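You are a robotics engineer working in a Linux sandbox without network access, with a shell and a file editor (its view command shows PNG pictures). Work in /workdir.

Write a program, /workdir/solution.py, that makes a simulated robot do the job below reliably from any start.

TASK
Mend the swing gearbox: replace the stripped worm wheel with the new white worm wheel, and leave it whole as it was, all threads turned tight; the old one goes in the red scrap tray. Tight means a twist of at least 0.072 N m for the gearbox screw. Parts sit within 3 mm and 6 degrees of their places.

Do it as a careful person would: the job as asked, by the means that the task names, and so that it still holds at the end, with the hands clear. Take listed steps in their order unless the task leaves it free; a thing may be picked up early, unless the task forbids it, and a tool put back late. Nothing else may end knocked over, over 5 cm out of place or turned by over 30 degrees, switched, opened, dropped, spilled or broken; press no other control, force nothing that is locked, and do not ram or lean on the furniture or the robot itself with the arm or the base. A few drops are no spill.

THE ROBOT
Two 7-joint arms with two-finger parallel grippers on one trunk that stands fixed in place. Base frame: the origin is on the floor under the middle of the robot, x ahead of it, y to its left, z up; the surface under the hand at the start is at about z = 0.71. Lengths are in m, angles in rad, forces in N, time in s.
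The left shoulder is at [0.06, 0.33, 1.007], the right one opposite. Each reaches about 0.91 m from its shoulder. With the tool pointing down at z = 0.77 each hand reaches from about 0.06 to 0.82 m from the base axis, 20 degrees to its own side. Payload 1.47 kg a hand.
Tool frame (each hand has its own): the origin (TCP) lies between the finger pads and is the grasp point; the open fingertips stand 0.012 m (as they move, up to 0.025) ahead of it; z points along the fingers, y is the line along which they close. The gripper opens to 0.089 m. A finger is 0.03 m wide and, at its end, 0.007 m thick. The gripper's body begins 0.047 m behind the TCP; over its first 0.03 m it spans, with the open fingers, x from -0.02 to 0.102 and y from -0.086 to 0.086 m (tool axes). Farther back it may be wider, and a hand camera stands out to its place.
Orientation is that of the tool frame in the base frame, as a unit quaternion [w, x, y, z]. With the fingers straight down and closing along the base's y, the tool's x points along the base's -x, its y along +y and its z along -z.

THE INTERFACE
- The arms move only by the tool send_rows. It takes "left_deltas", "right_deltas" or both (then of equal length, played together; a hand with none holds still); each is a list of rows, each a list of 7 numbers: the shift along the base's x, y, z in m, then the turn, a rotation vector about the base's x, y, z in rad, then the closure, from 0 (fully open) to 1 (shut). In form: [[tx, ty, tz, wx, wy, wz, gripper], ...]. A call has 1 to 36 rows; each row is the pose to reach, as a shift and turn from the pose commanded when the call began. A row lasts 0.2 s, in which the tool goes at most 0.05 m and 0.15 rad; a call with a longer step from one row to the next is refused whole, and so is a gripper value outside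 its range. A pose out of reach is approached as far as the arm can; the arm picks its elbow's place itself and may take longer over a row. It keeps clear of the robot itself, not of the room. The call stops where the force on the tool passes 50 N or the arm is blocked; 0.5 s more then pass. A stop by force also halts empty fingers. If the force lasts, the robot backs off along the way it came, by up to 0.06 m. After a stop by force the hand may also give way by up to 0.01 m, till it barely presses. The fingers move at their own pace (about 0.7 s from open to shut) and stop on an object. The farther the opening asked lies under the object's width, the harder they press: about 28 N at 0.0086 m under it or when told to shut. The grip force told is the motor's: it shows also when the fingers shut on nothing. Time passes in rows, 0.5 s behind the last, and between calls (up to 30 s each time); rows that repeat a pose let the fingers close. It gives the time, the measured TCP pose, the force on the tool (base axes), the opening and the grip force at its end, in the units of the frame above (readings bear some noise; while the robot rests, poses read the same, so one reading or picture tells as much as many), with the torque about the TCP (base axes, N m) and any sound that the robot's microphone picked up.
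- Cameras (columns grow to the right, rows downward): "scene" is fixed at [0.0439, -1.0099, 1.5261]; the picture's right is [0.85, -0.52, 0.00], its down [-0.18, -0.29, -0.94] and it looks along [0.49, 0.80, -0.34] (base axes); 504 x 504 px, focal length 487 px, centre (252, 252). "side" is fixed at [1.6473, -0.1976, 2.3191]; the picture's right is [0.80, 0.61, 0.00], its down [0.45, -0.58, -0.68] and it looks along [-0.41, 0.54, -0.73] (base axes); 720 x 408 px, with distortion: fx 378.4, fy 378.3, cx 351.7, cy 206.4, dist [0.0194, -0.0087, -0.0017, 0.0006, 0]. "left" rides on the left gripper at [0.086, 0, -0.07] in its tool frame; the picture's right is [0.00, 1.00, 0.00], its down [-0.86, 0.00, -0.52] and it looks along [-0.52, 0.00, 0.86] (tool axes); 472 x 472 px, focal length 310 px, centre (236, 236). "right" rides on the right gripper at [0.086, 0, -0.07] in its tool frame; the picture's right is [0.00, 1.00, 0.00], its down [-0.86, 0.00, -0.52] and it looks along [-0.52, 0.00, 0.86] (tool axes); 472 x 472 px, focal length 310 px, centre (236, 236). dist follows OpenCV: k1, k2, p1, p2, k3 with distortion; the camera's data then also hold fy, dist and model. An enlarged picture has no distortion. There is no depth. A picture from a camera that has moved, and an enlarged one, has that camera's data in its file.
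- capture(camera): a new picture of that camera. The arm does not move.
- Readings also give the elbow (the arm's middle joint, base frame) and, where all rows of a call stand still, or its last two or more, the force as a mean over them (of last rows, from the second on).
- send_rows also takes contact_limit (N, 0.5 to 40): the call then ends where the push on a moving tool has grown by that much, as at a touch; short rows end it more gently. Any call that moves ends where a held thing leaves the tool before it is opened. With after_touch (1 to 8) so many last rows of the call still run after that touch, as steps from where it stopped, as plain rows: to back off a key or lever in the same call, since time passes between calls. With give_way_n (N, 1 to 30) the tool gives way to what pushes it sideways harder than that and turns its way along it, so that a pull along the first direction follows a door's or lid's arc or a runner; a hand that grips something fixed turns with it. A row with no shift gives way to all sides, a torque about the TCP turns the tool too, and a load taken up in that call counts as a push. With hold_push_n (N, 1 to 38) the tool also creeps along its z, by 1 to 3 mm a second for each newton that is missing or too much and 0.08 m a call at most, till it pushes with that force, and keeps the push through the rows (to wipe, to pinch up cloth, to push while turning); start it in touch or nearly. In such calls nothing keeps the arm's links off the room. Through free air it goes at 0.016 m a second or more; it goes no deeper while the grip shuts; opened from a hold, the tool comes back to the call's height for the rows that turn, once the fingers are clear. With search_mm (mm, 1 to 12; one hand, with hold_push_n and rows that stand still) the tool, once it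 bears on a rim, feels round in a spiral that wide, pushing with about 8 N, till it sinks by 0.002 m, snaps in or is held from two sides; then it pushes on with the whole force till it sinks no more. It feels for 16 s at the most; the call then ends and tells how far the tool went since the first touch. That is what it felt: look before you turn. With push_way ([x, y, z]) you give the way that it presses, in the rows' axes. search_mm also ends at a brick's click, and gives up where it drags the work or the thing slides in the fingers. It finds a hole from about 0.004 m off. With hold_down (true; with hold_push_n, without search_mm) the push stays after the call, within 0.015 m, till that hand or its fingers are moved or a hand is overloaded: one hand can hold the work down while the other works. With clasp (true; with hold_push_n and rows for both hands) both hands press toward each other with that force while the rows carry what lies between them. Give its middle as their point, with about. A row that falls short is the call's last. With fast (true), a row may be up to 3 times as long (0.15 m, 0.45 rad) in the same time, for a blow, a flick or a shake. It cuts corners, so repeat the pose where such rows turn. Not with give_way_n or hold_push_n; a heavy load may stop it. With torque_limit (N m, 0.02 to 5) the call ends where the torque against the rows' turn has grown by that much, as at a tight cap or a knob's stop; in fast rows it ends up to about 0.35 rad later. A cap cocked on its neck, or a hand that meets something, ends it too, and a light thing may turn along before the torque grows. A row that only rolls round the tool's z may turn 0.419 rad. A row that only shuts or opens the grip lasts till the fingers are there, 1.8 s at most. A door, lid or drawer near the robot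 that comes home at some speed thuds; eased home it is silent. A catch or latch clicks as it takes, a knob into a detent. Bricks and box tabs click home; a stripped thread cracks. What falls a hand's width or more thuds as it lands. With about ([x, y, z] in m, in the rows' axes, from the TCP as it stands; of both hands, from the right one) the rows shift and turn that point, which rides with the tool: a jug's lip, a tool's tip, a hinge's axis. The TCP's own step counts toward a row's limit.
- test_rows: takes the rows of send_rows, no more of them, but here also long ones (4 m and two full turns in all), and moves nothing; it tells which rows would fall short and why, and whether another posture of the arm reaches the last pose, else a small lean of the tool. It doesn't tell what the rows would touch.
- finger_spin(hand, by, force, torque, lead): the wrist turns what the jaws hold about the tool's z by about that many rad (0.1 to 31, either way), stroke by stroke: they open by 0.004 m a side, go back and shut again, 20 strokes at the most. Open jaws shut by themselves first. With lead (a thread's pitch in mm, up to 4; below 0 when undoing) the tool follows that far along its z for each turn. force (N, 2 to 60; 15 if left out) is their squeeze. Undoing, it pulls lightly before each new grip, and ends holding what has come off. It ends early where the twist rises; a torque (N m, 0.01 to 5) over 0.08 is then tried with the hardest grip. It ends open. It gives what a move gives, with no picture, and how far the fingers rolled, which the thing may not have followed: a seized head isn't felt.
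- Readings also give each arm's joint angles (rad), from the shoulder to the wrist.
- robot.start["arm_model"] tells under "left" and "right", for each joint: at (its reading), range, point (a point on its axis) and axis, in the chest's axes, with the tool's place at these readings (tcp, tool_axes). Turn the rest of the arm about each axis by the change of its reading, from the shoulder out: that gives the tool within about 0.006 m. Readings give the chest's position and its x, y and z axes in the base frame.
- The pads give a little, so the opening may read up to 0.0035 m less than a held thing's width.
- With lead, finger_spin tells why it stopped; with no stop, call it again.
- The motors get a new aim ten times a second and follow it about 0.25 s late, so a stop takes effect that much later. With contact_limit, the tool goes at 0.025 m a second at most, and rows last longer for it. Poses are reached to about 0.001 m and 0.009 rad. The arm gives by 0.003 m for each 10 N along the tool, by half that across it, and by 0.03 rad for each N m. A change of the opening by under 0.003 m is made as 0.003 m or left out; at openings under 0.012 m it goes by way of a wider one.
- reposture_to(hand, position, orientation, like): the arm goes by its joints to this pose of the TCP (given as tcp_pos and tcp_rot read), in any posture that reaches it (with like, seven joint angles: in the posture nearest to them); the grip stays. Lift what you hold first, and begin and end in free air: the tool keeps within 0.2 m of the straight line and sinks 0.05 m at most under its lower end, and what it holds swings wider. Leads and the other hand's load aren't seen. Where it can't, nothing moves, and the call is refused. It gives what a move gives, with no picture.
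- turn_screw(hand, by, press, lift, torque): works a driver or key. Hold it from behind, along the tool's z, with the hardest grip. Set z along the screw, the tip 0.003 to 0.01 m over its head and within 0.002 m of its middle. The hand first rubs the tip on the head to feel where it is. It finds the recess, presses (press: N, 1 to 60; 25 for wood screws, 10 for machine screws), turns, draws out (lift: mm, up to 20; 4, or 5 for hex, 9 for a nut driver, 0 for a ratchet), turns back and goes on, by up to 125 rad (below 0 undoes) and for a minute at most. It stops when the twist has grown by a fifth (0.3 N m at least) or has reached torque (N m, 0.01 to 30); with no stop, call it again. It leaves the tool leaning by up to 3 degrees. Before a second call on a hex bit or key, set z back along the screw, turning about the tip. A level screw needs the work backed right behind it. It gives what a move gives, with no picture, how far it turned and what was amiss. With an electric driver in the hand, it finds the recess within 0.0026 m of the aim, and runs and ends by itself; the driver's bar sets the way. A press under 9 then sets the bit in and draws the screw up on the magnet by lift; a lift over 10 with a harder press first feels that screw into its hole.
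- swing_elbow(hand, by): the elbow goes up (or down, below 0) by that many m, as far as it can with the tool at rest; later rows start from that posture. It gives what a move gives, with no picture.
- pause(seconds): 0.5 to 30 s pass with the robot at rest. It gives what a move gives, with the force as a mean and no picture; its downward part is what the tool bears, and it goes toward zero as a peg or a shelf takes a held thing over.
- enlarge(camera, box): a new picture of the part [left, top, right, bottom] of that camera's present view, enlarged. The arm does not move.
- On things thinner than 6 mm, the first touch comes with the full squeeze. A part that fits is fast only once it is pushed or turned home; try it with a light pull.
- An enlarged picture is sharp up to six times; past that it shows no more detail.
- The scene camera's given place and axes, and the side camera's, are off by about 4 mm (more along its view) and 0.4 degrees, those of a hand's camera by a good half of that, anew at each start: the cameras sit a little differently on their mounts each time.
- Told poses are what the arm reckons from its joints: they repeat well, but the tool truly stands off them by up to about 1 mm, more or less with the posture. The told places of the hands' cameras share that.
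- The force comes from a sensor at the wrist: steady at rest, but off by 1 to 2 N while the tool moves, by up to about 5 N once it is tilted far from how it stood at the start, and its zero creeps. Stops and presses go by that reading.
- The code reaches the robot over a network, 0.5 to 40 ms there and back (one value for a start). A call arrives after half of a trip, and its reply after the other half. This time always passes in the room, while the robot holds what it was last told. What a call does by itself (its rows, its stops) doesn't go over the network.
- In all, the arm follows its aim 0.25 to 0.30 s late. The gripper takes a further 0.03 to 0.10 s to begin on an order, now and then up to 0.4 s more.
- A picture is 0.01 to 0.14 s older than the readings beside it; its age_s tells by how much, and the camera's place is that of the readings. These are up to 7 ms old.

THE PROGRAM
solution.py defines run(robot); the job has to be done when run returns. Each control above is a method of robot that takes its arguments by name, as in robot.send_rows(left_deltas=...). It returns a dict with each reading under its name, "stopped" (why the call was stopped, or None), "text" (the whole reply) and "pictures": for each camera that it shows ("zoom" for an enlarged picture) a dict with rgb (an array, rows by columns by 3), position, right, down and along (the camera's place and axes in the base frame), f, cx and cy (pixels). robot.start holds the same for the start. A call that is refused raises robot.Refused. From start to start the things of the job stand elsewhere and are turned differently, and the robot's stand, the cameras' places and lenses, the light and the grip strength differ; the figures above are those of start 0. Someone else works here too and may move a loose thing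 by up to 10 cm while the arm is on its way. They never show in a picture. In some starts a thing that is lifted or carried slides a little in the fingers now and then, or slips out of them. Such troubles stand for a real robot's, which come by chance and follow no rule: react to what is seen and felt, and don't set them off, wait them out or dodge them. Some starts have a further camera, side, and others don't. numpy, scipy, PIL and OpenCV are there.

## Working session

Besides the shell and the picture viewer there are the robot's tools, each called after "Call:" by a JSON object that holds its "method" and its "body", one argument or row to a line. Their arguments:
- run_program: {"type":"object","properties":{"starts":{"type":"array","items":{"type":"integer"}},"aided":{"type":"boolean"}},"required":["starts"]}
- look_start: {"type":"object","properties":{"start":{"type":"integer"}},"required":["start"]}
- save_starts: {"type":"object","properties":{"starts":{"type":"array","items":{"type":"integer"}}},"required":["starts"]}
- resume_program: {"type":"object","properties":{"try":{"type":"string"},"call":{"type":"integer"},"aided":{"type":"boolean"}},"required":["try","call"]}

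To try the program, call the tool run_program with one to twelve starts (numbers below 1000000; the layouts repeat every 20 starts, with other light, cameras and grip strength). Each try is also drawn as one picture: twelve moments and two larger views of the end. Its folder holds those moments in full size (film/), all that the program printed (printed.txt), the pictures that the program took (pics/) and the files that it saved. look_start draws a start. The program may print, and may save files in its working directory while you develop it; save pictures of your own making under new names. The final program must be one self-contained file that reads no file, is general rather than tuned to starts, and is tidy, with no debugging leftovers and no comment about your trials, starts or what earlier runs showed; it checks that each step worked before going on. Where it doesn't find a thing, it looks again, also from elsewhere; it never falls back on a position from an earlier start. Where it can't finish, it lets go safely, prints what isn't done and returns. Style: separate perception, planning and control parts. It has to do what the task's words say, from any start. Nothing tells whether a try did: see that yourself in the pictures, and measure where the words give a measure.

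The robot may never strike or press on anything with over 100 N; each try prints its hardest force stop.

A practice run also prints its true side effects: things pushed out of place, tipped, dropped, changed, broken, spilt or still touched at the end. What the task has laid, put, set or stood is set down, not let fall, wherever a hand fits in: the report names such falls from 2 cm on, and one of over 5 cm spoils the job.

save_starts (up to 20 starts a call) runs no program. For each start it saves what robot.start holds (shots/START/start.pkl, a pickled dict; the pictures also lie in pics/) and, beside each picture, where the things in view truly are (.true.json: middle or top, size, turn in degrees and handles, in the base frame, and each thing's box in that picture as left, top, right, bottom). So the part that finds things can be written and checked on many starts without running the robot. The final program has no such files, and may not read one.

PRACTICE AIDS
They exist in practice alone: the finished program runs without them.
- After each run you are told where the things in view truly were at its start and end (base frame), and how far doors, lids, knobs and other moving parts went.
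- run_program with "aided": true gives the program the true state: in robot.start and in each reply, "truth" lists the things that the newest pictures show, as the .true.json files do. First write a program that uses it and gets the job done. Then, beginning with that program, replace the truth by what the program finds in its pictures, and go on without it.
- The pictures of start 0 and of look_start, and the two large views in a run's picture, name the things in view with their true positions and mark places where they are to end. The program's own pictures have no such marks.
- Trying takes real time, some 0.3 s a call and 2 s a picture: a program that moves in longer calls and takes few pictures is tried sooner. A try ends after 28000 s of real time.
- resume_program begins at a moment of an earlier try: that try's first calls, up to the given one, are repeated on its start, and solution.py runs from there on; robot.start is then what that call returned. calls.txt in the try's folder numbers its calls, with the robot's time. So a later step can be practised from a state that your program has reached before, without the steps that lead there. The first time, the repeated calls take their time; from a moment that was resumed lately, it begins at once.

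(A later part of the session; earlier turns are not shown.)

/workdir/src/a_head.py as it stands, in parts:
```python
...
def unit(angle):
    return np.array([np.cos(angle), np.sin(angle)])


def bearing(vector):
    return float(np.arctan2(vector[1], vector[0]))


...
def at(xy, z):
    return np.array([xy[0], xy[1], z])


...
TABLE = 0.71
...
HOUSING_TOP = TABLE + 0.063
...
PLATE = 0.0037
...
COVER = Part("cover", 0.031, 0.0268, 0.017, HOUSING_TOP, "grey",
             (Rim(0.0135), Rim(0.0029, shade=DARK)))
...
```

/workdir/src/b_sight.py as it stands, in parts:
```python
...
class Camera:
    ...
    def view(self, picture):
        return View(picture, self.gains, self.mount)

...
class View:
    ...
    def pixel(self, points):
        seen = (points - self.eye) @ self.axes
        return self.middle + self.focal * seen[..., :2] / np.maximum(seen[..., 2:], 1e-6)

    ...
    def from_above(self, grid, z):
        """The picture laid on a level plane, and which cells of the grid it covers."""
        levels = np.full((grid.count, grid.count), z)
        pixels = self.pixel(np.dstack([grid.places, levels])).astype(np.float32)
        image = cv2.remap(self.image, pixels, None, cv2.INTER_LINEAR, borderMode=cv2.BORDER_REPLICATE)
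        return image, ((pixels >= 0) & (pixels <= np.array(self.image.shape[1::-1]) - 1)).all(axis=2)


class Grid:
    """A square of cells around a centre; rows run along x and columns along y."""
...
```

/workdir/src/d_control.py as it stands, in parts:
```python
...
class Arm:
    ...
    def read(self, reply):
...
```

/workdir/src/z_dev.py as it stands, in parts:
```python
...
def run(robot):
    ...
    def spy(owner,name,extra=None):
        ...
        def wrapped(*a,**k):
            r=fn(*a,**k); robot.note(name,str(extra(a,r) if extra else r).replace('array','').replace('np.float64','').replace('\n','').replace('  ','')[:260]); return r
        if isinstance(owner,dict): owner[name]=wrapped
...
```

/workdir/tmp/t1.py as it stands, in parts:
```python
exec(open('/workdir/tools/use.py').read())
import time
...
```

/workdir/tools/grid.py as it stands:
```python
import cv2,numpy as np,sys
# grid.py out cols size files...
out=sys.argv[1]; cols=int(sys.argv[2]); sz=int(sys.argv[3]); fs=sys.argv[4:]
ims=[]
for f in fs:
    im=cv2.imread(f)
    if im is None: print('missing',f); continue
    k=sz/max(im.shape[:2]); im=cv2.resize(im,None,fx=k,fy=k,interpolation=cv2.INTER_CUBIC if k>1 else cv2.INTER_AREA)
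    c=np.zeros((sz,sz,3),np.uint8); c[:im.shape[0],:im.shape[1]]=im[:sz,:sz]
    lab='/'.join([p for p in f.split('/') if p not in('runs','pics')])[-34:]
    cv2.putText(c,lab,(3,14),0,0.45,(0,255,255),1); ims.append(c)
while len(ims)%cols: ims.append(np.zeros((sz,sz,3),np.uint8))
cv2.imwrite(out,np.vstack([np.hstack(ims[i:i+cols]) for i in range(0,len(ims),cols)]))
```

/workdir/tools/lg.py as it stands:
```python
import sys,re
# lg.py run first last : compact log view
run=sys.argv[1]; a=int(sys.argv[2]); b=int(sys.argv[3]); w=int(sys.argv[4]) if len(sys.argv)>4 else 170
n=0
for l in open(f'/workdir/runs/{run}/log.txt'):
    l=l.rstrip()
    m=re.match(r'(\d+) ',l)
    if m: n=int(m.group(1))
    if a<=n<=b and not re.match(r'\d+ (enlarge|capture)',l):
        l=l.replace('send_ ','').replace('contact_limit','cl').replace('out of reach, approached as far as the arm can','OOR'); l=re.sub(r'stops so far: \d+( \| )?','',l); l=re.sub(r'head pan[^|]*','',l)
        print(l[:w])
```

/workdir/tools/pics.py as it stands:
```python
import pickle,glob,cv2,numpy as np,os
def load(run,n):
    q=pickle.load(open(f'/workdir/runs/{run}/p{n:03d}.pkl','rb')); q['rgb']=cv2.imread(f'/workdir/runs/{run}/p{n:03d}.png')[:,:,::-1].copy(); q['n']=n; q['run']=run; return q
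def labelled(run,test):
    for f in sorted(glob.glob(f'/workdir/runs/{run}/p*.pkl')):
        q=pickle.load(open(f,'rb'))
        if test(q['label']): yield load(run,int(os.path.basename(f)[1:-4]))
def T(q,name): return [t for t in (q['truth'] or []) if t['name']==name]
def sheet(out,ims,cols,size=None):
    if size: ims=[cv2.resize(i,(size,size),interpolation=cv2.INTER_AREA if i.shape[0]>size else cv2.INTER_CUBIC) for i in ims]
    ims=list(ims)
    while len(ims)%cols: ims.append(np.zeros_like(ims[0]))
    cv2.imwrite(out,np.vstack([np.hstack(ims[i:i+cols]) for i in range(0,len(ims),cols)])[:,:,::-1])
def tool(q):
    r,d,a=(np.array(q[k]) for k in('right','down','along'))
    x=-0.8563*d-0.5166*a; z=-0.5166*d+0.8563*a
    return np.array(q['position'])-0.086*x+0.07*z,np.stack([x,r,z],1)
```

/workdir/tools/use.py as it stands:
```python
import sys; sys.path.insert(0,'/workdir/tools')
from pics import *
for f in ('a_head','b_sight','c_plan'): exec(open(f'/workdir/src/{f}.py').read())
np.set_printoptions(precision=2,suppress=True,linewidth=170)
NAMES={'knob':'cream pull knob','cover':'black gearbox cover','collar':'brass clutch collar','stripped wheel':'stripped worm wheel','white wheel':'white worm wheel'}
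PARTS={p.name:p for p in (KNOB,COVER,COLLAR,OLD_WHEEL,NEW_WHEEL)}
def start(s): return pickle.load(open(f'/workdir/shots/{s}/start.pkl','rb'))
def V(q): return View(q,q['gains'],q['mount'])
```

```bash
cd /workdir; python tools/lg.py 024_start106 219 250 170 | grep -v "^>>" | grep -v "truth [a-z]* [a-z]* [a-z]* \|truth wire\|truth copper\|truth blue\|truth gear"; ls runs/024_start106/*.png; python tools/grid.py tmp/a.png 4 380 runs/024_start106/p2[2-4]*.png
```

```text
220 491 r 0.3477 -0.166 0.8208 h1.543 F 0.4 0.4 -0.5 Tz -0.01 o 0.0428 J 0.7 -0.1 -0.99 n=9
## truth motor nest [0.45, -0.19, 0.44] -90.0 0
## find_part [(([ 0.3476, -0.1652,0.741 ]), 1.953650951385498)]
## find_pattern [ 0.3476 -0.1654] 1.5196 sc [1.14 1.18 0.98] off [0.1 0.0.1]
223 493 r 0.348 -0.1657 0.7775 h1.541 F 0.6 0.3 -0.8 Tz -0.01 o 0.0428 J 0.7 -0.0 -1.01 n=2
224 495 r 0.348 -0.1648 0.749 h1.541 F 0.2 0.0 -0.3 Tz 0.0 o 0.0428 J 0.7 0.0 -1.05 n=8 cl=4
225 497 r 0.348 -0.1648 0.7491 h1.541 F 0.3 0.0 -0.3 Tz 0.0 o 0.0266 J 0.7 0.0 -1.05 n=3
226 498 r 0.348 -0.1651 0.7737 h1.541 F 0.1 0.4 -0.9 Tz -0.02 o 0.0266 J 0.7 -0.0 -1.01 n=3
## truth screws [0.315, -0.195, 0.735] 0 [0.318, -0.135, 0.735] 0 [0.377, -0.198, 0.735] 0
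## find_pattern [ 0.3491 -0.1637] 1.5831 sc [1.29 0.26 0.12] off [0.0.5 3. ]
## lifted [[-0.0303  0.031 ]
 [-0.0295 -0.0285]
 [ 0.0345 -0.0305]] 0.041966194240585564
229 501 r 0.5014 -0.1552 0.9146 h1.551 F 0.0 0.3 -0.8 Tz -0.02 o 0.0266 J 0.7 0.0 -1.19 n=9
## find_pattern [ 0.5016 -0.1075] 1.5523 sc [2.15 2.15 1.99] off [0.1 0.0.1]
231 502 r 0.5013 -0.107 0.8802 h1.571 F 0.4 0.2 -0.5 Tz -0.01 o 0.0266 J 0.7 0.1 -1.15 n=2
## find_pattern [ 0.5023 -0.106 ] 1.6053 sc [1.31 0.24 0.1 ] off [0.0.3 2. ]
## hover [[-0.031   0.03  ]
 [-0.029  -0.0303]
 [ 0.0337 -0.026 ]] 0.0345115092883157
233 503 r 0.5017 -0.1073 0.8658 h1.568 F 0.4 0.4 -0.6 Tz -0.01 o 0.0266 J 0.7 0.1 -1.15 n=1
234 506 r 0.5015 -0.1074 0.8213 h1.568 F 0.6 0.6 -0.4 Tz -0.01 o 0.0266 J 0.7 0.1 -1.18 n=8 cl=6
## find_pattern [ 0.5028 -0.1062] 1.6096 sc [1.30.24 0.1 ] off [0.0.7 1.3]
## above [[-0.0309  0.03  ]
 [-0.0286 -0.0293]
 [ 0.0341 -0.0265]] 0.041643041598836694
236 508 r 0.5015 -0.1073 0.8163 h1.568 F 0.4 0.4 -0.7 Tz -0.01 o 0.0266 J 0.7 0.1 -1.17 n=4 cl=6
## find_pattern [ 0.502-0.1072] 1.5658 sc [1.28 0.23 0.23] off [0.2.1 1.7]
## dipped [[-0.0303  0.0302]
 [-0.0288 -0.0308]
 [ 0.0297 -0.03  ]] -0.0021315962145098677
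238 510 r 0.502 -0.1073 0.8121 h1.569 F 0.7 0.5 -0.2 Tz 0.0 o 0.0266 J 0.7 0.1 -1.18 n=5 cl=6 stopped in row 5 (right hand): touch
## find_pattern [ 0.5011 -0.1093] 1.5797 sc [1.02 0.18 0.22] off [0.2.5 0.8]
## seated [[-0.0322  0.0277]
 [-0.0292 -0.032 ]
 [ 0.0298 -0.0323]] 0.010270435136591427
240 512 r 0.5019 -0.1073 0.8121 h1.569 F 0.6 0.6 -0.4 Tz -0.01 o 0.0428 J 0.7 0.1 -1.18 n=3
241 513 r 0.5014 -0.1082 0.9099 h1.569 F 0.3 0.5 -0.6 Tz -0.01 o 0.0428 J 0.7 0.0 -1.13 n=3
242 514 r 0.5006 -0.1559 0.9146 h1.550 F 0.4 0.3 -0.3 Tz -0.01 o 0.0428 J 0.6 0.0 -1.19 n=4
## truth screws [0.47, -0.138, 0.778] 0 [0.471, -0.078, 0.778] 0 [0.532, -0.139, 0.778] 0
## find_pattern [ 0.5018 -0.1075] 1.5544 sc [1.24 1.29 1.21] off [0. 0. 0.]
runs/024_start106/film.png
runs/024_start106/p221.png
runs/024_start106/p222.png
runs/024_start106/p227.png
runs/024_start106/p228.png
runs/024_start106/p230.png
runs/024_start106/p232.png
runs/024_start106/p235.png
runs/024_start106/p237.png
runs/024_start106/p239.png
runs/024_start106/p243.png
```

View /workdir/tmp/a.png

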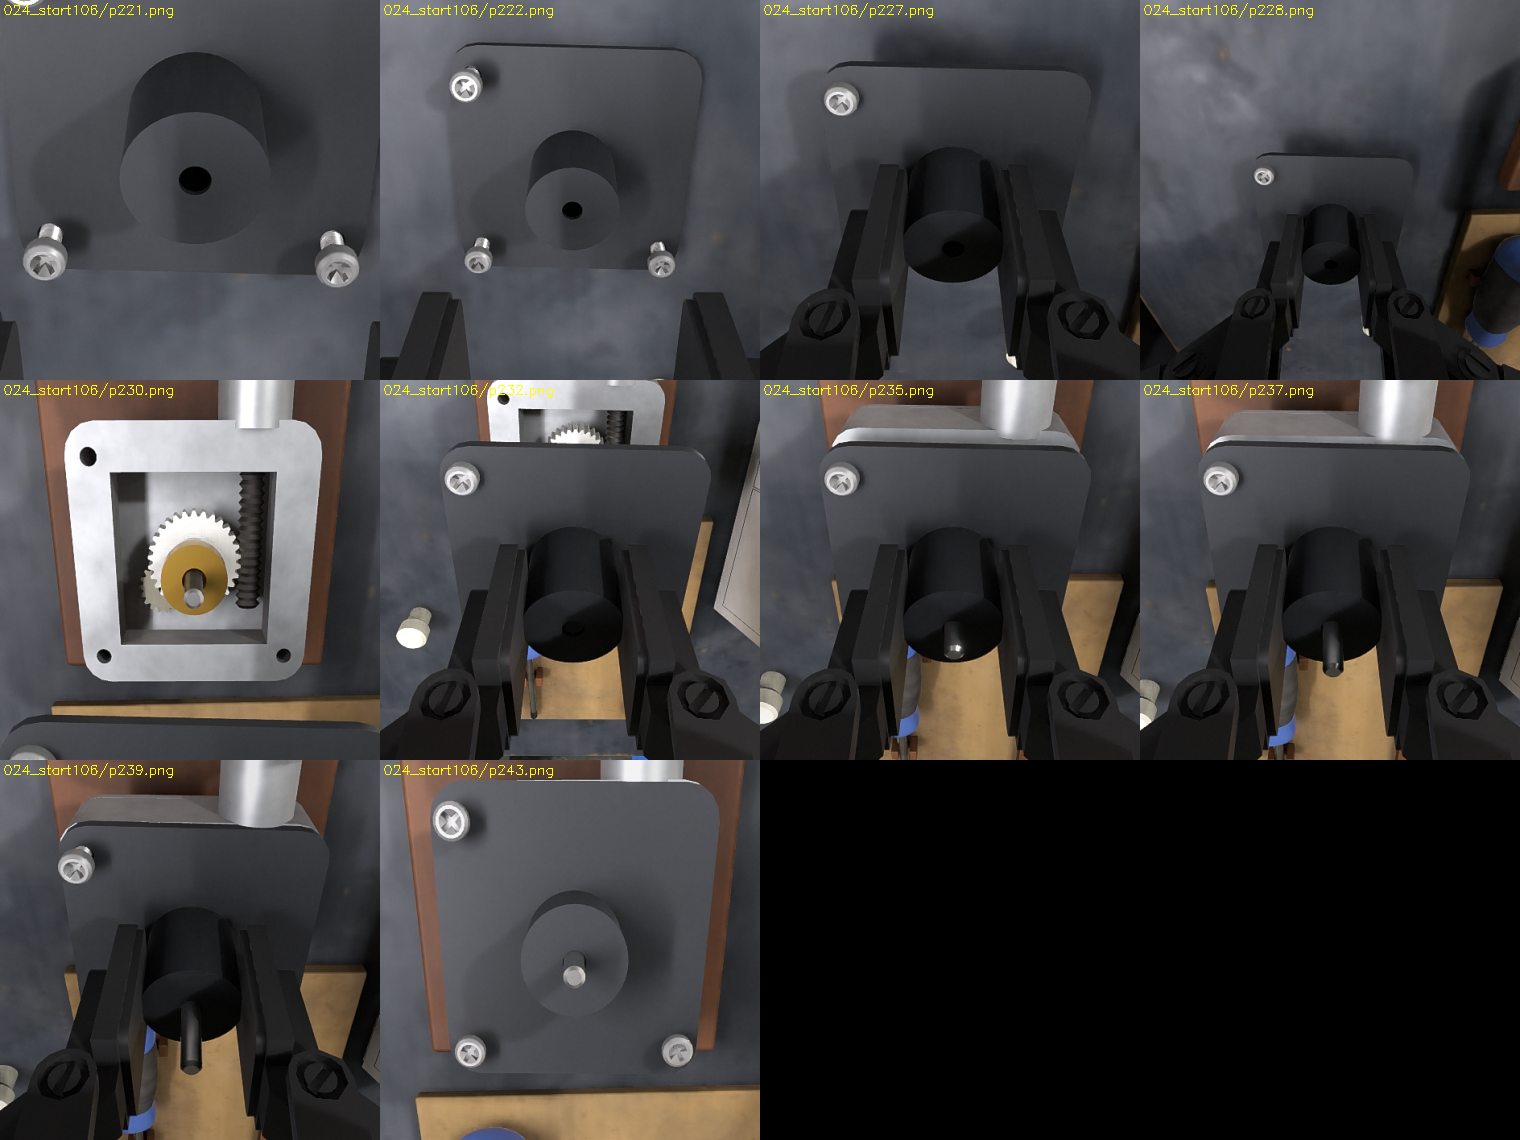

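```bash
cd /workdir; cat > tmp/t2.py <<'E'
exec(open('/workdir/tools/use.py').read())
import re
ims=[]
for run in ['023_start%d'%s for s in (101,106,108,110,111,113,117,118)]:
    q=[q for q in labelled(run,lambda l:l=='survey>survey')][0]; v=V(q)
    log=open(f'/workdir/runs/{run}/log.txt').read()
    g=Grid([0.45,-0.1],0.45,0.0024); im,cov=v.from_above(g,TABLE); im=np.uint8(np.clip(im*cov[...,None]*330,0,255))[::-1,::-1].copy()
    P=lambda xy:(int(g.count-1-(xy[1]-g.corner[1])/g.step),int(g.count-1-(xy[0]-g.corner[0])/g.step))
    for x in np.arange(0.1,0.9,0.1): cv2.putText(im,'%.1f'%x,(0,P([x,0])[1]+4),0,0.35,(255,255,0))
    for y in np.arange(-0.5,0.35,0.1): cv2.putText(im,'%.1f'%y,(P([0,y])[0]-10,370),0,0.35,(255,255,0))
    for m in re.findall(r'parking_spot \[([^\]]*)\]',log)[:4]: cv2.circle(im,P([float(t) for t in m.split()]),5,(255,0,255),1)
    cv2.putText(im,run,(40,12),0,0.4,(0,255,255)); ims.append(im)
sheet('/workdir/tmp/a.png',ims,4)
E
python tmp/t2.py && echo ok
```

```text
Traceback (most recent call last):
  File "/workdir/tmp/t2.py", line 11, in <module>
    for m in re.findall(r'parking_spot \[([^\]]*)\]',log)[:4]: cv2.circle(im,P([float(t) for t in m.split()]),5,(255,0,255),1)
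                                                                                ~~~~~^^^
ValueError: could not convert string to float: '0.5150.0997'
```

```bash
cd /workdir; sed -i "s/P(\[float(t) for t in m.split()\])/P([float('0.'+t) if not n else -float('0.'+t) for n,t in re.findall(r'(-?)0\\\\.(\\\\d+?)(?=0\\\\.|[ -]|$)',m)])/" tmp/t2.py; sed -i "s/.replace('  ','')\[:260\]/.replace('  ',' ')[:260]/" src/z_dev.py; python tmp/t2.py && echo ok
```

```text
ok
```

View /workdir/tmp/a.png

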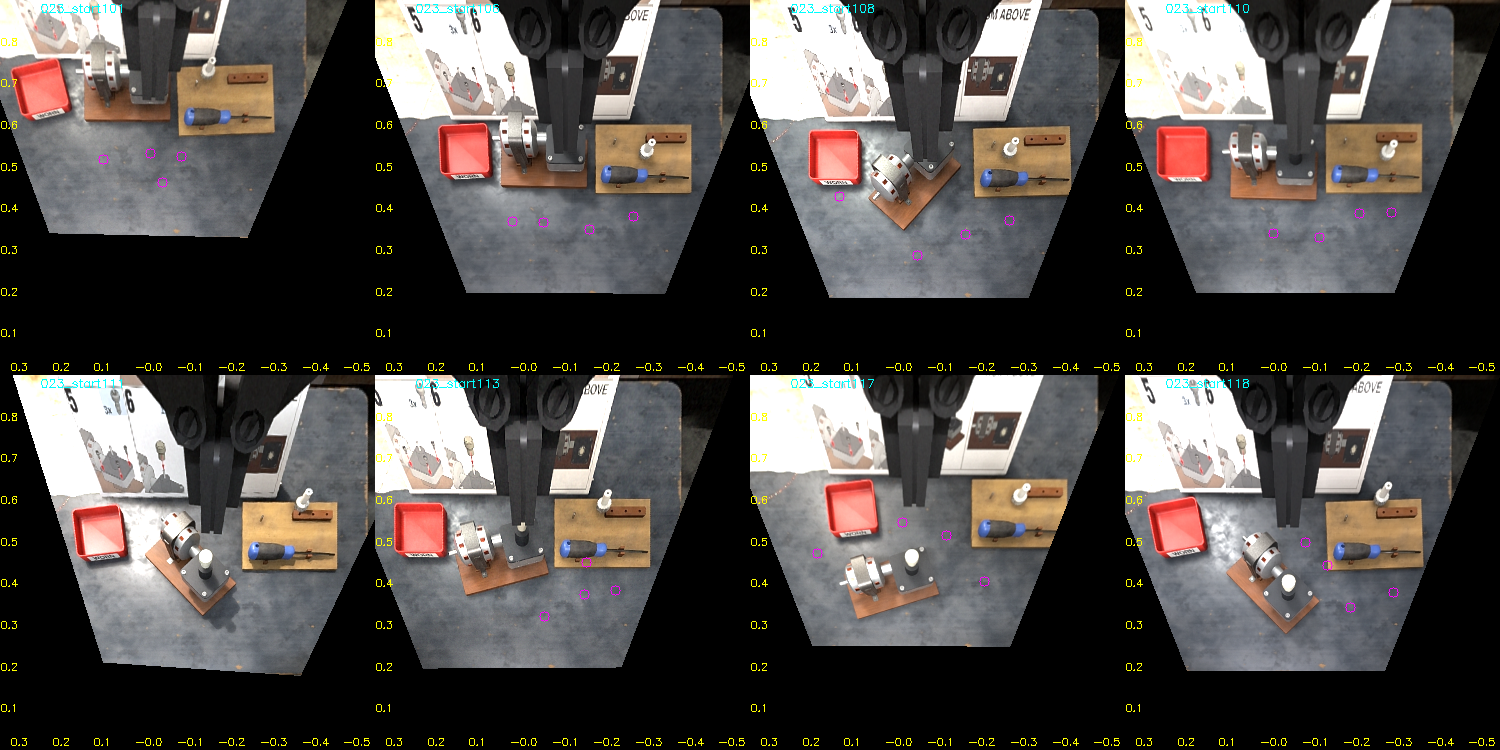

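```bash
cd /workdir; cat > tmp/t3.py <<'E'
exec(open('/workdir/tools/use.py').read())
def edge(view,middle,direction,half=0.003):
    along,across=np.meshgrid(np.arange(-0.02,0.0201,0.0005),np.arange(-half,half,0.0001))
    angles=direction+np.arange(-0.12,0.12,0.002); S=[];P=[]
    for a in angles:
        pts=middle+along[...,None]*at(unit(a),0)+across[...,None]*at(unit(a+np.pi/2),0)
        prof=cv2.remap(view.image,np.float32(view.pixel(pts)),None,cv2.INTER_LINEAR).mean(axis=(1,2))
        d=np.diff(prof); S.append(np.sum(d**2)); P.append(across[np.argmax(abs(d)),0])
    k=np.argmax(S); return angles[k],S[k]/np.median(S),P[k]*1000
for n in (227,232,235,237,239):
    q=load('024_start106',n); v=V(q); h=bearing(q['axes'][:,0])
    for name,z in (('bottom',q['tcp'][2]-COVER.hang),('top',q['tcp'][2]-COVER.hang+PLATE)):
        a,s,p=edge(v,at(q['tcp'][:2]+0.0375*unit(h),z),h-np.pi/2)
        print(n,name,'axis %.4f rel %.4f sharp %.1f at %.1f'%(a+np.pi/2,a+np.pi/2-h,s,p))
q=load('024_start106',230); v=V(q)
print(edge(v,at(np.array([0.5016,-0.1075])+0.0375*unit(1.5523),HOUSING_TOP),1.5523-np.pi/2)[0]+np.pi/2,edge(v,at(np.array([0.5016,-0.1075])+0.0375*unit(1.5523),HOUSING_TOP),1.5523-np.pi/2))
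m=start(0)['arm_model']['right']; print([j['range'] for j in m['joints']] if 'joints' in m else m)
E
python tmp/t3.py | cut -c1-600
```

```text
227 bottom axis 1.5171 rel -0.0240 sharp 7.7 at -0.4
227 top axis 1.5171 rel -0.0240 sharp 8.1 at 1.3
232 bottom axis 1.5468 rel -0.0240 sharp 4.6 at 0.9
232 top axis 1.5468 rel -0.0240 sharp 6.0 at 2.4
235 bottom axis 1.5480 rel -0.0200 sharp 6.6 at 1.0
235 top axis 1.5460 rel -0.0220 sharp 14.6 at 2.5
237 bottom axis 1.5420 rel -0.0260 sharp 7.4 at 1.1
237 top axis 1.5420 rel -0.0260 sharp 13.7 at 2.6
239 bottom axis 1.5414 rel -0.0280 sharp 5.9 at 1.1
239 top axis 1.5414 rel -0.0280 sharp 16.5 at 2.7
1.5503 (np.float64(-0.020496326794896436), np.float32(9.985223), np.float64(1.4999999999999918))
{'at': [1.18281, -0.51732, -0.96988, 2.11656, -0.43022, 1.35682, -2.76425], 'range': [[-3.05433, 3.05433], [-2.02458, 2.05949], [-3.05433, 3.05433], [-0.05236, 3.15905], [-3.05433, 3.05433], [-1.65806, 3.10669], [-3.05433, 3.05433]], 'point': [[0.06, -0.33, 0.0], [0.06, -0.33, 0.0], [0.0052, -0.4641, 0.2547], [0.055, -0.4566, 0.2693], [0.392, -0.358, 0.2655], [0.392, -0.358, 0.2655], [0.4627, -0.33, 0.1685]], 'axis': [[0.0, 0.0, 1.0], [-0.9257, 0.3783, 0.0], [-0.1871, -0.4578, 0.8692], [-0.2522, 0.8775, 0.4079], [0.9086, 0.3597, -0.2121], [-0.368, 0.9298, 0.0004], [0.0, 0.0004, -1.0]], 'slides
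```

```bash
cd /workdir && ls && cat build.sh && wc -l src/*.py && cat src/a_head.py src/b_sight.py
```

```text
build.sh
pics
runs
shots
solution.py
src
start0
tmp
tools
#!/bin/sh
cd /workdir/src
if [ "$1" = final ]; then cat a_head.py b_sight.py c_plan.py d_control.py e_job.py > ../solution.py
else cat a_head.py b_sight.py c_plan.py d_control.py e_job.py z_dev.py > ../solution.py; fi
python -c "import ast;exec(open('../solution.py').read())" && python -m pyflakes ../solution.py 2>/dev/null; wc -l ../solution.py
  148 src/a_head.py
  294 src/b_sight.py
  139 src/c_plan.py
  188 src/d_control.py
  730 src/e_job.py
  101 src/z_dev.py
 1600 total
"""Mend the swing gearbox of a pedestal fan: swap its stripped worm wheel for the new one.

The right hand takes the gearbox apart and builds it up again. The left hand holds the motor
down while the knob is pulled, brings the old wheel to the tray, and holds the screwdriver while
the right hand changes its grip on it.
"""
from dataclasses import dataclass

import cv2
import numpy as np
from scipy.optimize import least_squares
from scipy.spatial.transform import Rotation

# ---------------------------------------------------------------------------------------------
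# Geometry
# ---------------------------------------------------------------------------------------------

UP = np.array([0.0, 0.0, 1.0])


class Unfinished(Exception):
    """A step of the job could not be done."""


class Slipped(Unfinished):
    """What the hand was to hold is not, or no longer, between its fingers."""


class Missing(Unfinished):
    """A thing is not where it was looked for."""


def wrap(angle):
    return (angle + np.pi) % (2 * np.pi) - np.pi


def unit(angle):
    return np.array([np.cos(angle), np.sin(angle)])


def bearing(vector):
    return float(np.arctan2(vector[1], vector[0]))


def length(vector):
    return float(np.linalg.norm(vector))


def at(xy, z):
    return np.array([xy[0], xy[1], z])


def turn(rotation_vector):
    return Rotation.from_rotvec(rotation_vector).as_matrix()


def tool_axes(heading, lean=(0, 0, 0)):
    """Axes of a tool that points down, camera side toward heading, and is then turned by lean."""
    c, s = unit(heading)
    return turn(lean) @ np.array([[c, s, 0], [s, -c, 0], [0, 0, -1.0]])


def lean_towards(direction, angle):
    """The lean that brings the wrist toward a compass direction."""
    return angle * at(unit(direction + np.pi / 2), 0)


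# ---------------------------------------------------------------------------------------------
# The shapes of the hand and of the work (m)
# ---------------------------------------------------------------------------------------------

FULL_GAP = 0.089
FINGERTIP = 0.0248
CAMERA_PLACE = np.array([0.086, 0.0, -0.07])
CAMERA_AXES = np.array([[0, 1, 0], [-0.856, 0, -0.517], [-0.517, 0, 0.856]])
SHOULDERS = {"left": np.array([0.06, 0.33]), "right": np.array([0.06, -0.33])}

TABLE = 0.71
BOARD_TOP = TABLE + 0.008
TRAY_FLOOR = TABLE + 0.004
HOUSING_TOP = TABLE + 0.063
SPINDLE_TOP = TABLE + 0.113
PLATE = 0.0037
HEAD = 0.0036
HEAD_TOP = HOUSING_TOP + PLATE + HEAD
PITCH = 0.0007
THREAD = 0.005
SCREW_LENGTH = 0.015
SCREW_PATTERN = np.array([[0.030, 0.031], [-0.030, 0.031], [-0.030, -0.031]])
DRIVER_AXIS = TABLE + 0.0235
DRIVER_SLOPE = np.radians(3.4)
HANDLE_WIDTH = 0.0335
NECK_WIDTH = 0.0274
SHAFT_RADIUS = 0.003
DRIVER_REACH = 0.176

WHOLE, FAR, NEAR = 0, 1, -1
EITHER, BRIGHT, DARK = 0, 1, -1


@dataclass(frozen=True)
class Rim:
    """A circular edge: how far under the top it lies, which half shows, how its inside looks."""
    radius: float
    drop: float = 0.0
    arc: int = WHOLE
    shade: int = EITHER


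@dataclass(frozen=True)
class Part:
    """A part on the spindle: its size, how deep the fingers take it, and where its foot sits."""
    name: str
    height: float
    width: float
    depth: float
    seat: float
    colour: str
    rims: tuple

    @property
    def hang(self):
        """How far the foot hangs under the grasp point."""
        return FINGERTIP + self.height - self.depth

    @property
    def open_gap(self):
        return self.width + 0.016

    @property
    def clear(self):
        """The height of the grasp point at which the foot passes well over the spindle."""
        return SPINDLE_TOP + 0.018 + self.hang


WHEEL_RIMS = (Rim(0.0074), Rim(0.003, shade=DARK))
KNOB = Part("knob", 0.026, 0.0216, 0.019, TABLE + 0.100, "white",
            (Rim(0.009, shade=BRIGHT), Rim(0.0109, 0.0023, shade=BRIGHT)))
COVER = Part("cover", 0.031, 0.0268, 0.017, HOUSING_TOP, "grey",
             (Rim(0.0135), Rim(0.0029, shade=DARK)))
COLLAR = Part("collar", 0.010, 0.0187, 0.0088, TABLE + 0.080, "yellow",
              (Rim(0.0095), Rim(0.003, 0.0003)))
OLD_WHEEL = Part("stripped wheel", 0.036, 0.0145, 0.015, TABLE + 0.044, "yellow", WHEEL_RIMS)
NEW_WHEEL = Part("white wheel", 0.036, 0.0145, 0.015, TABLE + 0.044, "white", WHEEL_RIMS)
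HEAD_RIMS = (Rim(0.0036, shade=BRIGHT), Rim(0.0027, shade=DARK),
             Rim(0.0045, 0.001, FAR, BRIGHT), Rim(0.0045, HEAD, NEAR))
HOLE_RIMS = (Rim(0.0024, shade=DARK),)


# ---------------------------------------------------------------------------------------------
# Perception
# ---------------------------------------------------------------------------------------------

class Camera:
    """What is learnt about one camera: its colour gains, and its mounting error in its own axes."""

    def __init__(self, picture):
        pixels = picture["rgb"].reshape(-1, 3).astype(float)
        pixels = pixels[(pixels[:, 1] > 35) & (pixels.max(axis=1) < 245)]
        grey = np.median(pixels / pixels[:, 1:2], axis=0) * np.median(pixels[:, 1])
        self.gains = np.float32(0.35 / grey)
        self.mount = np.zeros(6)
        self.focal, self.middle = picture["f"], picture["cx"]

    def box_around(self, point, radius):
        """The square of the picture that shows a ball around a point given in the tool's axes."""
        seen = CAMERA_AXES @ (point - CAMERA_PLACE)
        half = int(np.clip(self.focal * radius / seen[2], 40, self.middle))
        column, row = np.clip(self.middle + self.focal * seen[:2] / seen[2], half, 2 * self.middle - half)
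        return [int(column) - half, int(row) - half, int(column) + half, int(row) + half]

    def view(self, picture):
        return View(picture, self.gains, self.mount)

    def calibrate(self, sightings):
        """Fit the mounting error to (view, pattern) pairs of the seated screws; tells whether they agree."""
        def misfit(guess):
            mount, true_places = guess[:6], screw_places(guess[6:8], guess[8])
            errors = [mount[:3] / 0.002, mount[3:] / 0.004]
            for view, pattern in sightings:
                mended = View(view.picture, self.gains, mount)
                for seen, true in zip(pattern.places, true_places):
                    errors.append((mended.ground(view.pixel(at(seen, HEAD_TOP)), HEAD_TOP) - true) / 0.0003)
            return np.concatenate(errors)

        first = sightings[0][1]
        fit = least_squares(misfit, [*self.mount, *first.centre, first.axis], x_scale=0.001)
        if fit.cost < 30:
            self.mount = fit.x[:6]
        return fit.cost < 30


class View:
    """A picture together with the place and the axes of the camera that took it."""

    def __init__(self, picture, gains, mount):
        told = np.array([picture["right"], picture["down"], picture["along"]]).T
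        self.picture = picture
        self.image = picture["rgb"].astype(np.float32) * gains
        self.eye = np.array(picture["position"]) + told @ mount[:3]
        self.axes = told @ turn(mount[3:])
        self.focal = picture["f"]
        self.middle = np.array([picture["cx"], picture["cy"]]) - 0.5

    def pixel(self, points):
        seen = (points - self.eye) @ self.axes
        return self.middle + self.focal * seen[..., :2] / np.maximum(seen[..., 2:], 1e-6)

    def ray(self, pixel):
        return self.axes @ np.append((np.asarray(pixel) - self.middle) / self.focal, 1)

    def ground(self, pixel, z):
        ray = self.ray(pixel)
        return (self.eye + ray * (z - self.eye[2]) / ray[2])[:2]

    def grain(self, point):
        """The size of one pixel at a point."""
        return length(point - self.eye) / self.focal

    def from_above(self, grid, z):
        """The picture laid on a level plane, and which cells of the grid it covers."""
        levels = np.full((grid.count, grid.count), z)
        pixels = self.pixel(np.dstack([grid.places, levels])).astype(np.float32)
        image = cv2.remap(self.image, pixels, None, cv2.INTER_LINEAR, borderMode=cv2.BORDER_REPLICATE)
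        return image, ((pixels >= 0) & (pixels <= np.array(self.image.shape[1::-1]) - 1)).all(axis=2)


class Grid:
    """A square of cells around a centre; rows run along x and columns along y."""

    def __init__(self, centre, half, step):
        self.centre, self.step = np.asarray(centre)[:2], step
        self.count = 2 * int(half / step) + 1
        self.corner = self.centre - step * (self.count // 2)
        self.places = self.corner + step * np.moveaxis(np.indices((self.count, self.count)), 0, -1)

    def cell(self, xy):
        cell = np.rint((xy - self.corner) / self.step).astype(int).clip(0, self.count - 1)
        return cell[..., 0], cell[..., 1]

    def distances(self, xy):
        return np.linalg.norm(self.places - xy, axis=2)

    def peak(self, scores, near, within):
        """The best place within a distance of a point, and its score."""
        allowed = np.where(self.distances(near) <= within, scores, -np.inf)
        cell = np.unravel_index(np.argmax(allowed), allowed.shape)
        return self.places[cell], float(allowed[cell])


def blur(image, sigma):
    return cv2.GaussianBlur(np.float32(image), (0, 0), sigma)


def correlate(field, kernel):
    """The real part of the correlation of a complex field with a complex kernel."""
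    return sum(cv2.filter2D(np.float32(take(field)), -1, np.float32(take(kernel)),
                            borderType=cv2.BORDER_CONSTANT) for take in (np.real, np.imag))


def colour_mask(image, colour):
    """Which pixels of a balanced image have a colour."""
    red, green, blue = np.moveaxis(blur(image, 1), -1, 0)
    warmth = (red - blue) / (red + blue + 0.03)
    redness = (red - green) / (red + green + 0.03)
    return {
        "white": (np.abs(warmth) < 0.18) & (green > 0.48),
        "grey": np.abs(warmth) < 0.14,
        "yellow": (warmth > 0.14) & (redness < 0.6 * warmth),
        "red": (redness > 0.25) & (redness > 0.8 * warmth),
        "blue": warmth < -0.17,
    }[colour]


def rim_scores(view, grid, rims, top):
    """For each cell, how well the picture's edges follow the rims of a thing that stands there.

    Edges count by their direction and by their strength against what is around them, so that a
    clear outline scores above 1 in any light.
    """
    away = bearing(grid.centre - view.eye[:2])
    total = 0
    for rim in rims:
        image, covered = view.from_above(grid, top - rim.drop)
        along_x, along_y = np.gradient(blur(image, 1.2), axis=(0, 1))
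        slope = (along_x + 1j * along_y) * covered[..., None]
        energy = np.mean(np.abs(slope) ** 2, axis=2)
        contrast = blur(energy, 2.5) + 3 * np.median(energy[covered] if covered.any() else 0) + 2e-6
        cells = rim.radius / grid.step
        rows, columns = np.mgrid[-int(cells) - 3:int(cells) + 4, -int(cells) - 3:int(cells) + 4]
        angle = np.arctan2(columns, rows)
        ring = np.exp(-(np.hypot(rows, columns) - cells) ** 2) * (rim.arc * np.cos(angle - away) >= 0)
        ring /= ring.sum()
        if rim.shade == EITHER:
            total += correlate(np.mean(slope ** 2, axis=2) / contrast, ring * np.exp(2j * angle))
        else:
            field = np.mean(slope * np.abs(slope), axis=2) / contrast
            total += correlate(field, -rim.shade * ring * np.exp(1j * angle))
    return total / len(rims)


def find_part(view, part, near, within, count=1, by_colour=True):
    """The likeliest places of an upright part's top around a point, as (place, score) pairs."""
    grid = Grid(near, within + part.width / 2 + 0.003, max(0.8 * view.grain(near), 0.00018))
    scores = rim_scores(view, grid, part.rims, near[2])
    if by_colour:
        tinted = colour_mask(view.from_above(grid, near[2])[0], part.colour)
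        scores = scores * np.minimum(1, 1.6 * blur(tinted, part.width / 4 / grid.step))
    found = []
    for _ in range(count):
        xy, score = grid.peak(scores, near[:2], within)
        found.append((at(xy, near[2]), score))
        scores = np.where(grid.distances(xy) < part.width, 0, scores)
    return found


def crossing(sightings):
    """The point nearest to the lines of sight, given as (view, a point on the line) pairs."""
    across = [np.eye(3) - np.outer(point - view.eye, point - view.eye) / length(point - view.eye) ** 2
              for view, point in sightings]
    return np.linalg.solve(sum(across), sum(a @ view.eye for a, (view, _) in zip(across, sightings)))


def screw_places(centre, axis):
    return centre + SCREW_PATTERN @ np.array([unit(axis), unit(axis + np.pi / 2)])


@dataclass
class Pattern:
    """The three screws or screw holes as seen; axis points from the spindle to the motor."""
    centre: np.ndarray
    axis: float
    places: np.ndarray
    scores: np.ndarray

    @property
    def count(self):
        return int(np.sum(self.scores > 0.6))

    @property
    def holes(self):
        return screw_places(self.centre, self.axis)

    @property
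    def upright(self):
        """Which of the screws show their whole head right over their hole."""
        return (self.scores > 0.9) & (np.linalg.norm(self.places - self.holes, axis=1) < 0.0008)


def find_pattern(view, rims, near, within, axis=None, lifts=(0, 0, 0)):
    """The pattern of screws or holes around a point, turned about like axis if that is given.

    lifts tells for each screw how much higher than the point its head stands.
    """
    grid = Grid(near, within + 0.052, max(0.8 * view.grain(near), 0.00025))
    play = 0.0008 + grid.step
    levels = {lift: rim_scores(view, grid, rims, near[2] + lift) for lift in set(lifts)}
    scores = [levels[lift] for lift in lifts]
    window = np.ones((2 * int(play / grid.step) + 1,) * 2)
    spread = np.array([cv2.dilate(np.sqrt(level.clip(0, 1)), window) for level in scores])
    centres = Grid(near, within, play).places.reshape(-1, 1, 2)
    angles = np.arange(-np.pi, np.pi, 0.02) if axis is None else axis + np.arange(-0.7, 0.7, 0.02)
    fits = np.array([spread[(range(3), *grid.cell(screw_places(centres, angle)))].sum(axis=1) for angle in angles])
    best_angle, best_centre = np.unravel_index(np.argmax(fits), fits.shape)
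    guesses = screw_places(centres[best_centre], angles[best_angle])
    places, marks = map(np.array, zip(*(grid.peak(level, guess, 2 * play) for level, guess in zip(scores, guesses))))
    weights = 2000 * marks.clip(0.05, 1)[:, None] ** 2
    pose = least_squares(lambda p: ((screw_places(p[:2], p[2]) - places) * weights).ravel(),
                         [*centres[best_centre, 0], angles[best_angle]], loss="soft_l1").x
    return Pattern(pose[:2], pose[2], places, marks)


def find_head(view, near, within):
    """The place of the top of a screw's head around a point, and its score."""
    grid = Grid(near, within + 0.008, 0.00025)
    xy, score = grid.peak(rim_scores(view, grid, HEAD_RIMS, near[2]), near[:2], within)
    return at(xy, near[2]), score


def patches(view, grid, z, colour, smallest, largest):
    """The places (n by 2) of each patch of a colour whose area lies between two bounds."""
    image, covered = view.from_above(grid, z)
    mask = np.uint8(colour_mask(image, colour) & covered)
    count, labels = cv2.connectedComponents(cv2.morphologyEx(mask, cv2.MORPH_CLOSE, np.ones((7, 7))))
    areas = np.bincount(labels.ravel()) * grid.step ** 2
    return [grid.places[labels == k] for k in range(1, count) if smallest < areas[k] < largest]


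def find_tray(view, near, within):
    """The middle of the red tray, or None."""
    for patch in patches(view, Grid(near, within + 0.08, 0.0015), TABLE + 0.02, "red", 0.007, 0.02):
        middle, sides, _ = cv2.minAreaRect(np.float32(patch))
        if 0.095 < min(sides) and max(sides) < 0.135:
            return np.array(middle)
    return None


@dataclass
class Driver:
    """The screwdriver as it lies: the end of its handle, and the direction to its tip."""
    butt: np.ndarray
    direction: float


def find_driver(view, near, within):
    """The screwdriver, known by the two blue ends of its handle, or None."""
    blue = patches(view, Grid(near, within + 0.1, 0.0007), DRIVER_AXIS + 0.004, "blue", 1.5e-4, 1e-3)
    for neck in blue:
        for cap in blue:
            span = neck.mean(axis=0) - cap.mean(axis=0)
            if not 0.068 < length(span) < 0.092:
                continue
            axes = np.array([unit(bearing(span)), unit(bearing(span) + np.pi / 2)])
            (neck_low, neck_high), (cap_low, cap_high) = (
                np.percentile(patch @ axes.T, [1, 99], axis=0) for patch in (neck, cap))
            if neck_high[0] - neck_low[0] > cap_high[0] - cap_low[0]:
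                butt = np.array([cap_low[0], (cap_low[1] + cap_high[1]) / 2]) @ axes
                return Driver(butt, bearing((neck_low + neck_high) / 2 @ axes - butt))
    return None


def find_tip(view, near):
    """The pixel of the driver's tip, or None: where its shaft, rising from the picture's foot, ends."""
    half = round(SHAFT_RADIUS / view.grain(near))
    downward, across = np.abs(np.gradient(np.log(blur(view.image.mean(axis=2), 1.5) + 0.03)))
    sides = np.sqrt(np.roll(across, half, axis=1) * np.roll(across, -half, axis=1))
    stretch = cv2.blur(sides, (1, 2 * half + 1))
    ending = np.roll(stretch, -half, axis=0) - np.roll(stretch, half, axis=0)
    scores = np.sqrt(ending.clip(0) * cv2.blur(downward, (2 * half - 1, 1)))
    rows, columns = np.indices(scores.shape)
    expected = view.pixel(near)
    scores[np.hypot(columns - expected[0], rows - expected[1]) > 4 * half] = 0
    row, column = np.unravel_index(np.argmax(scores), scores.shape)
    return np.array([column, row]) if scores[row, column] > 0.012 else None


def clutter(view, grid):
    """For each cell, 1 where the bench shows colour or edges, 0 where it is bare, between if unseen."""
    image, covered = view.from_above(grid, TABLE)
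    edges = np.hypot(*np.gradient(np.log(blur(image.mean(axis=2), 0.7) + 0.05))) > 0.08
    return np.where(covered, edges | ~colour_mask(image, "grey"), 0.15)
```

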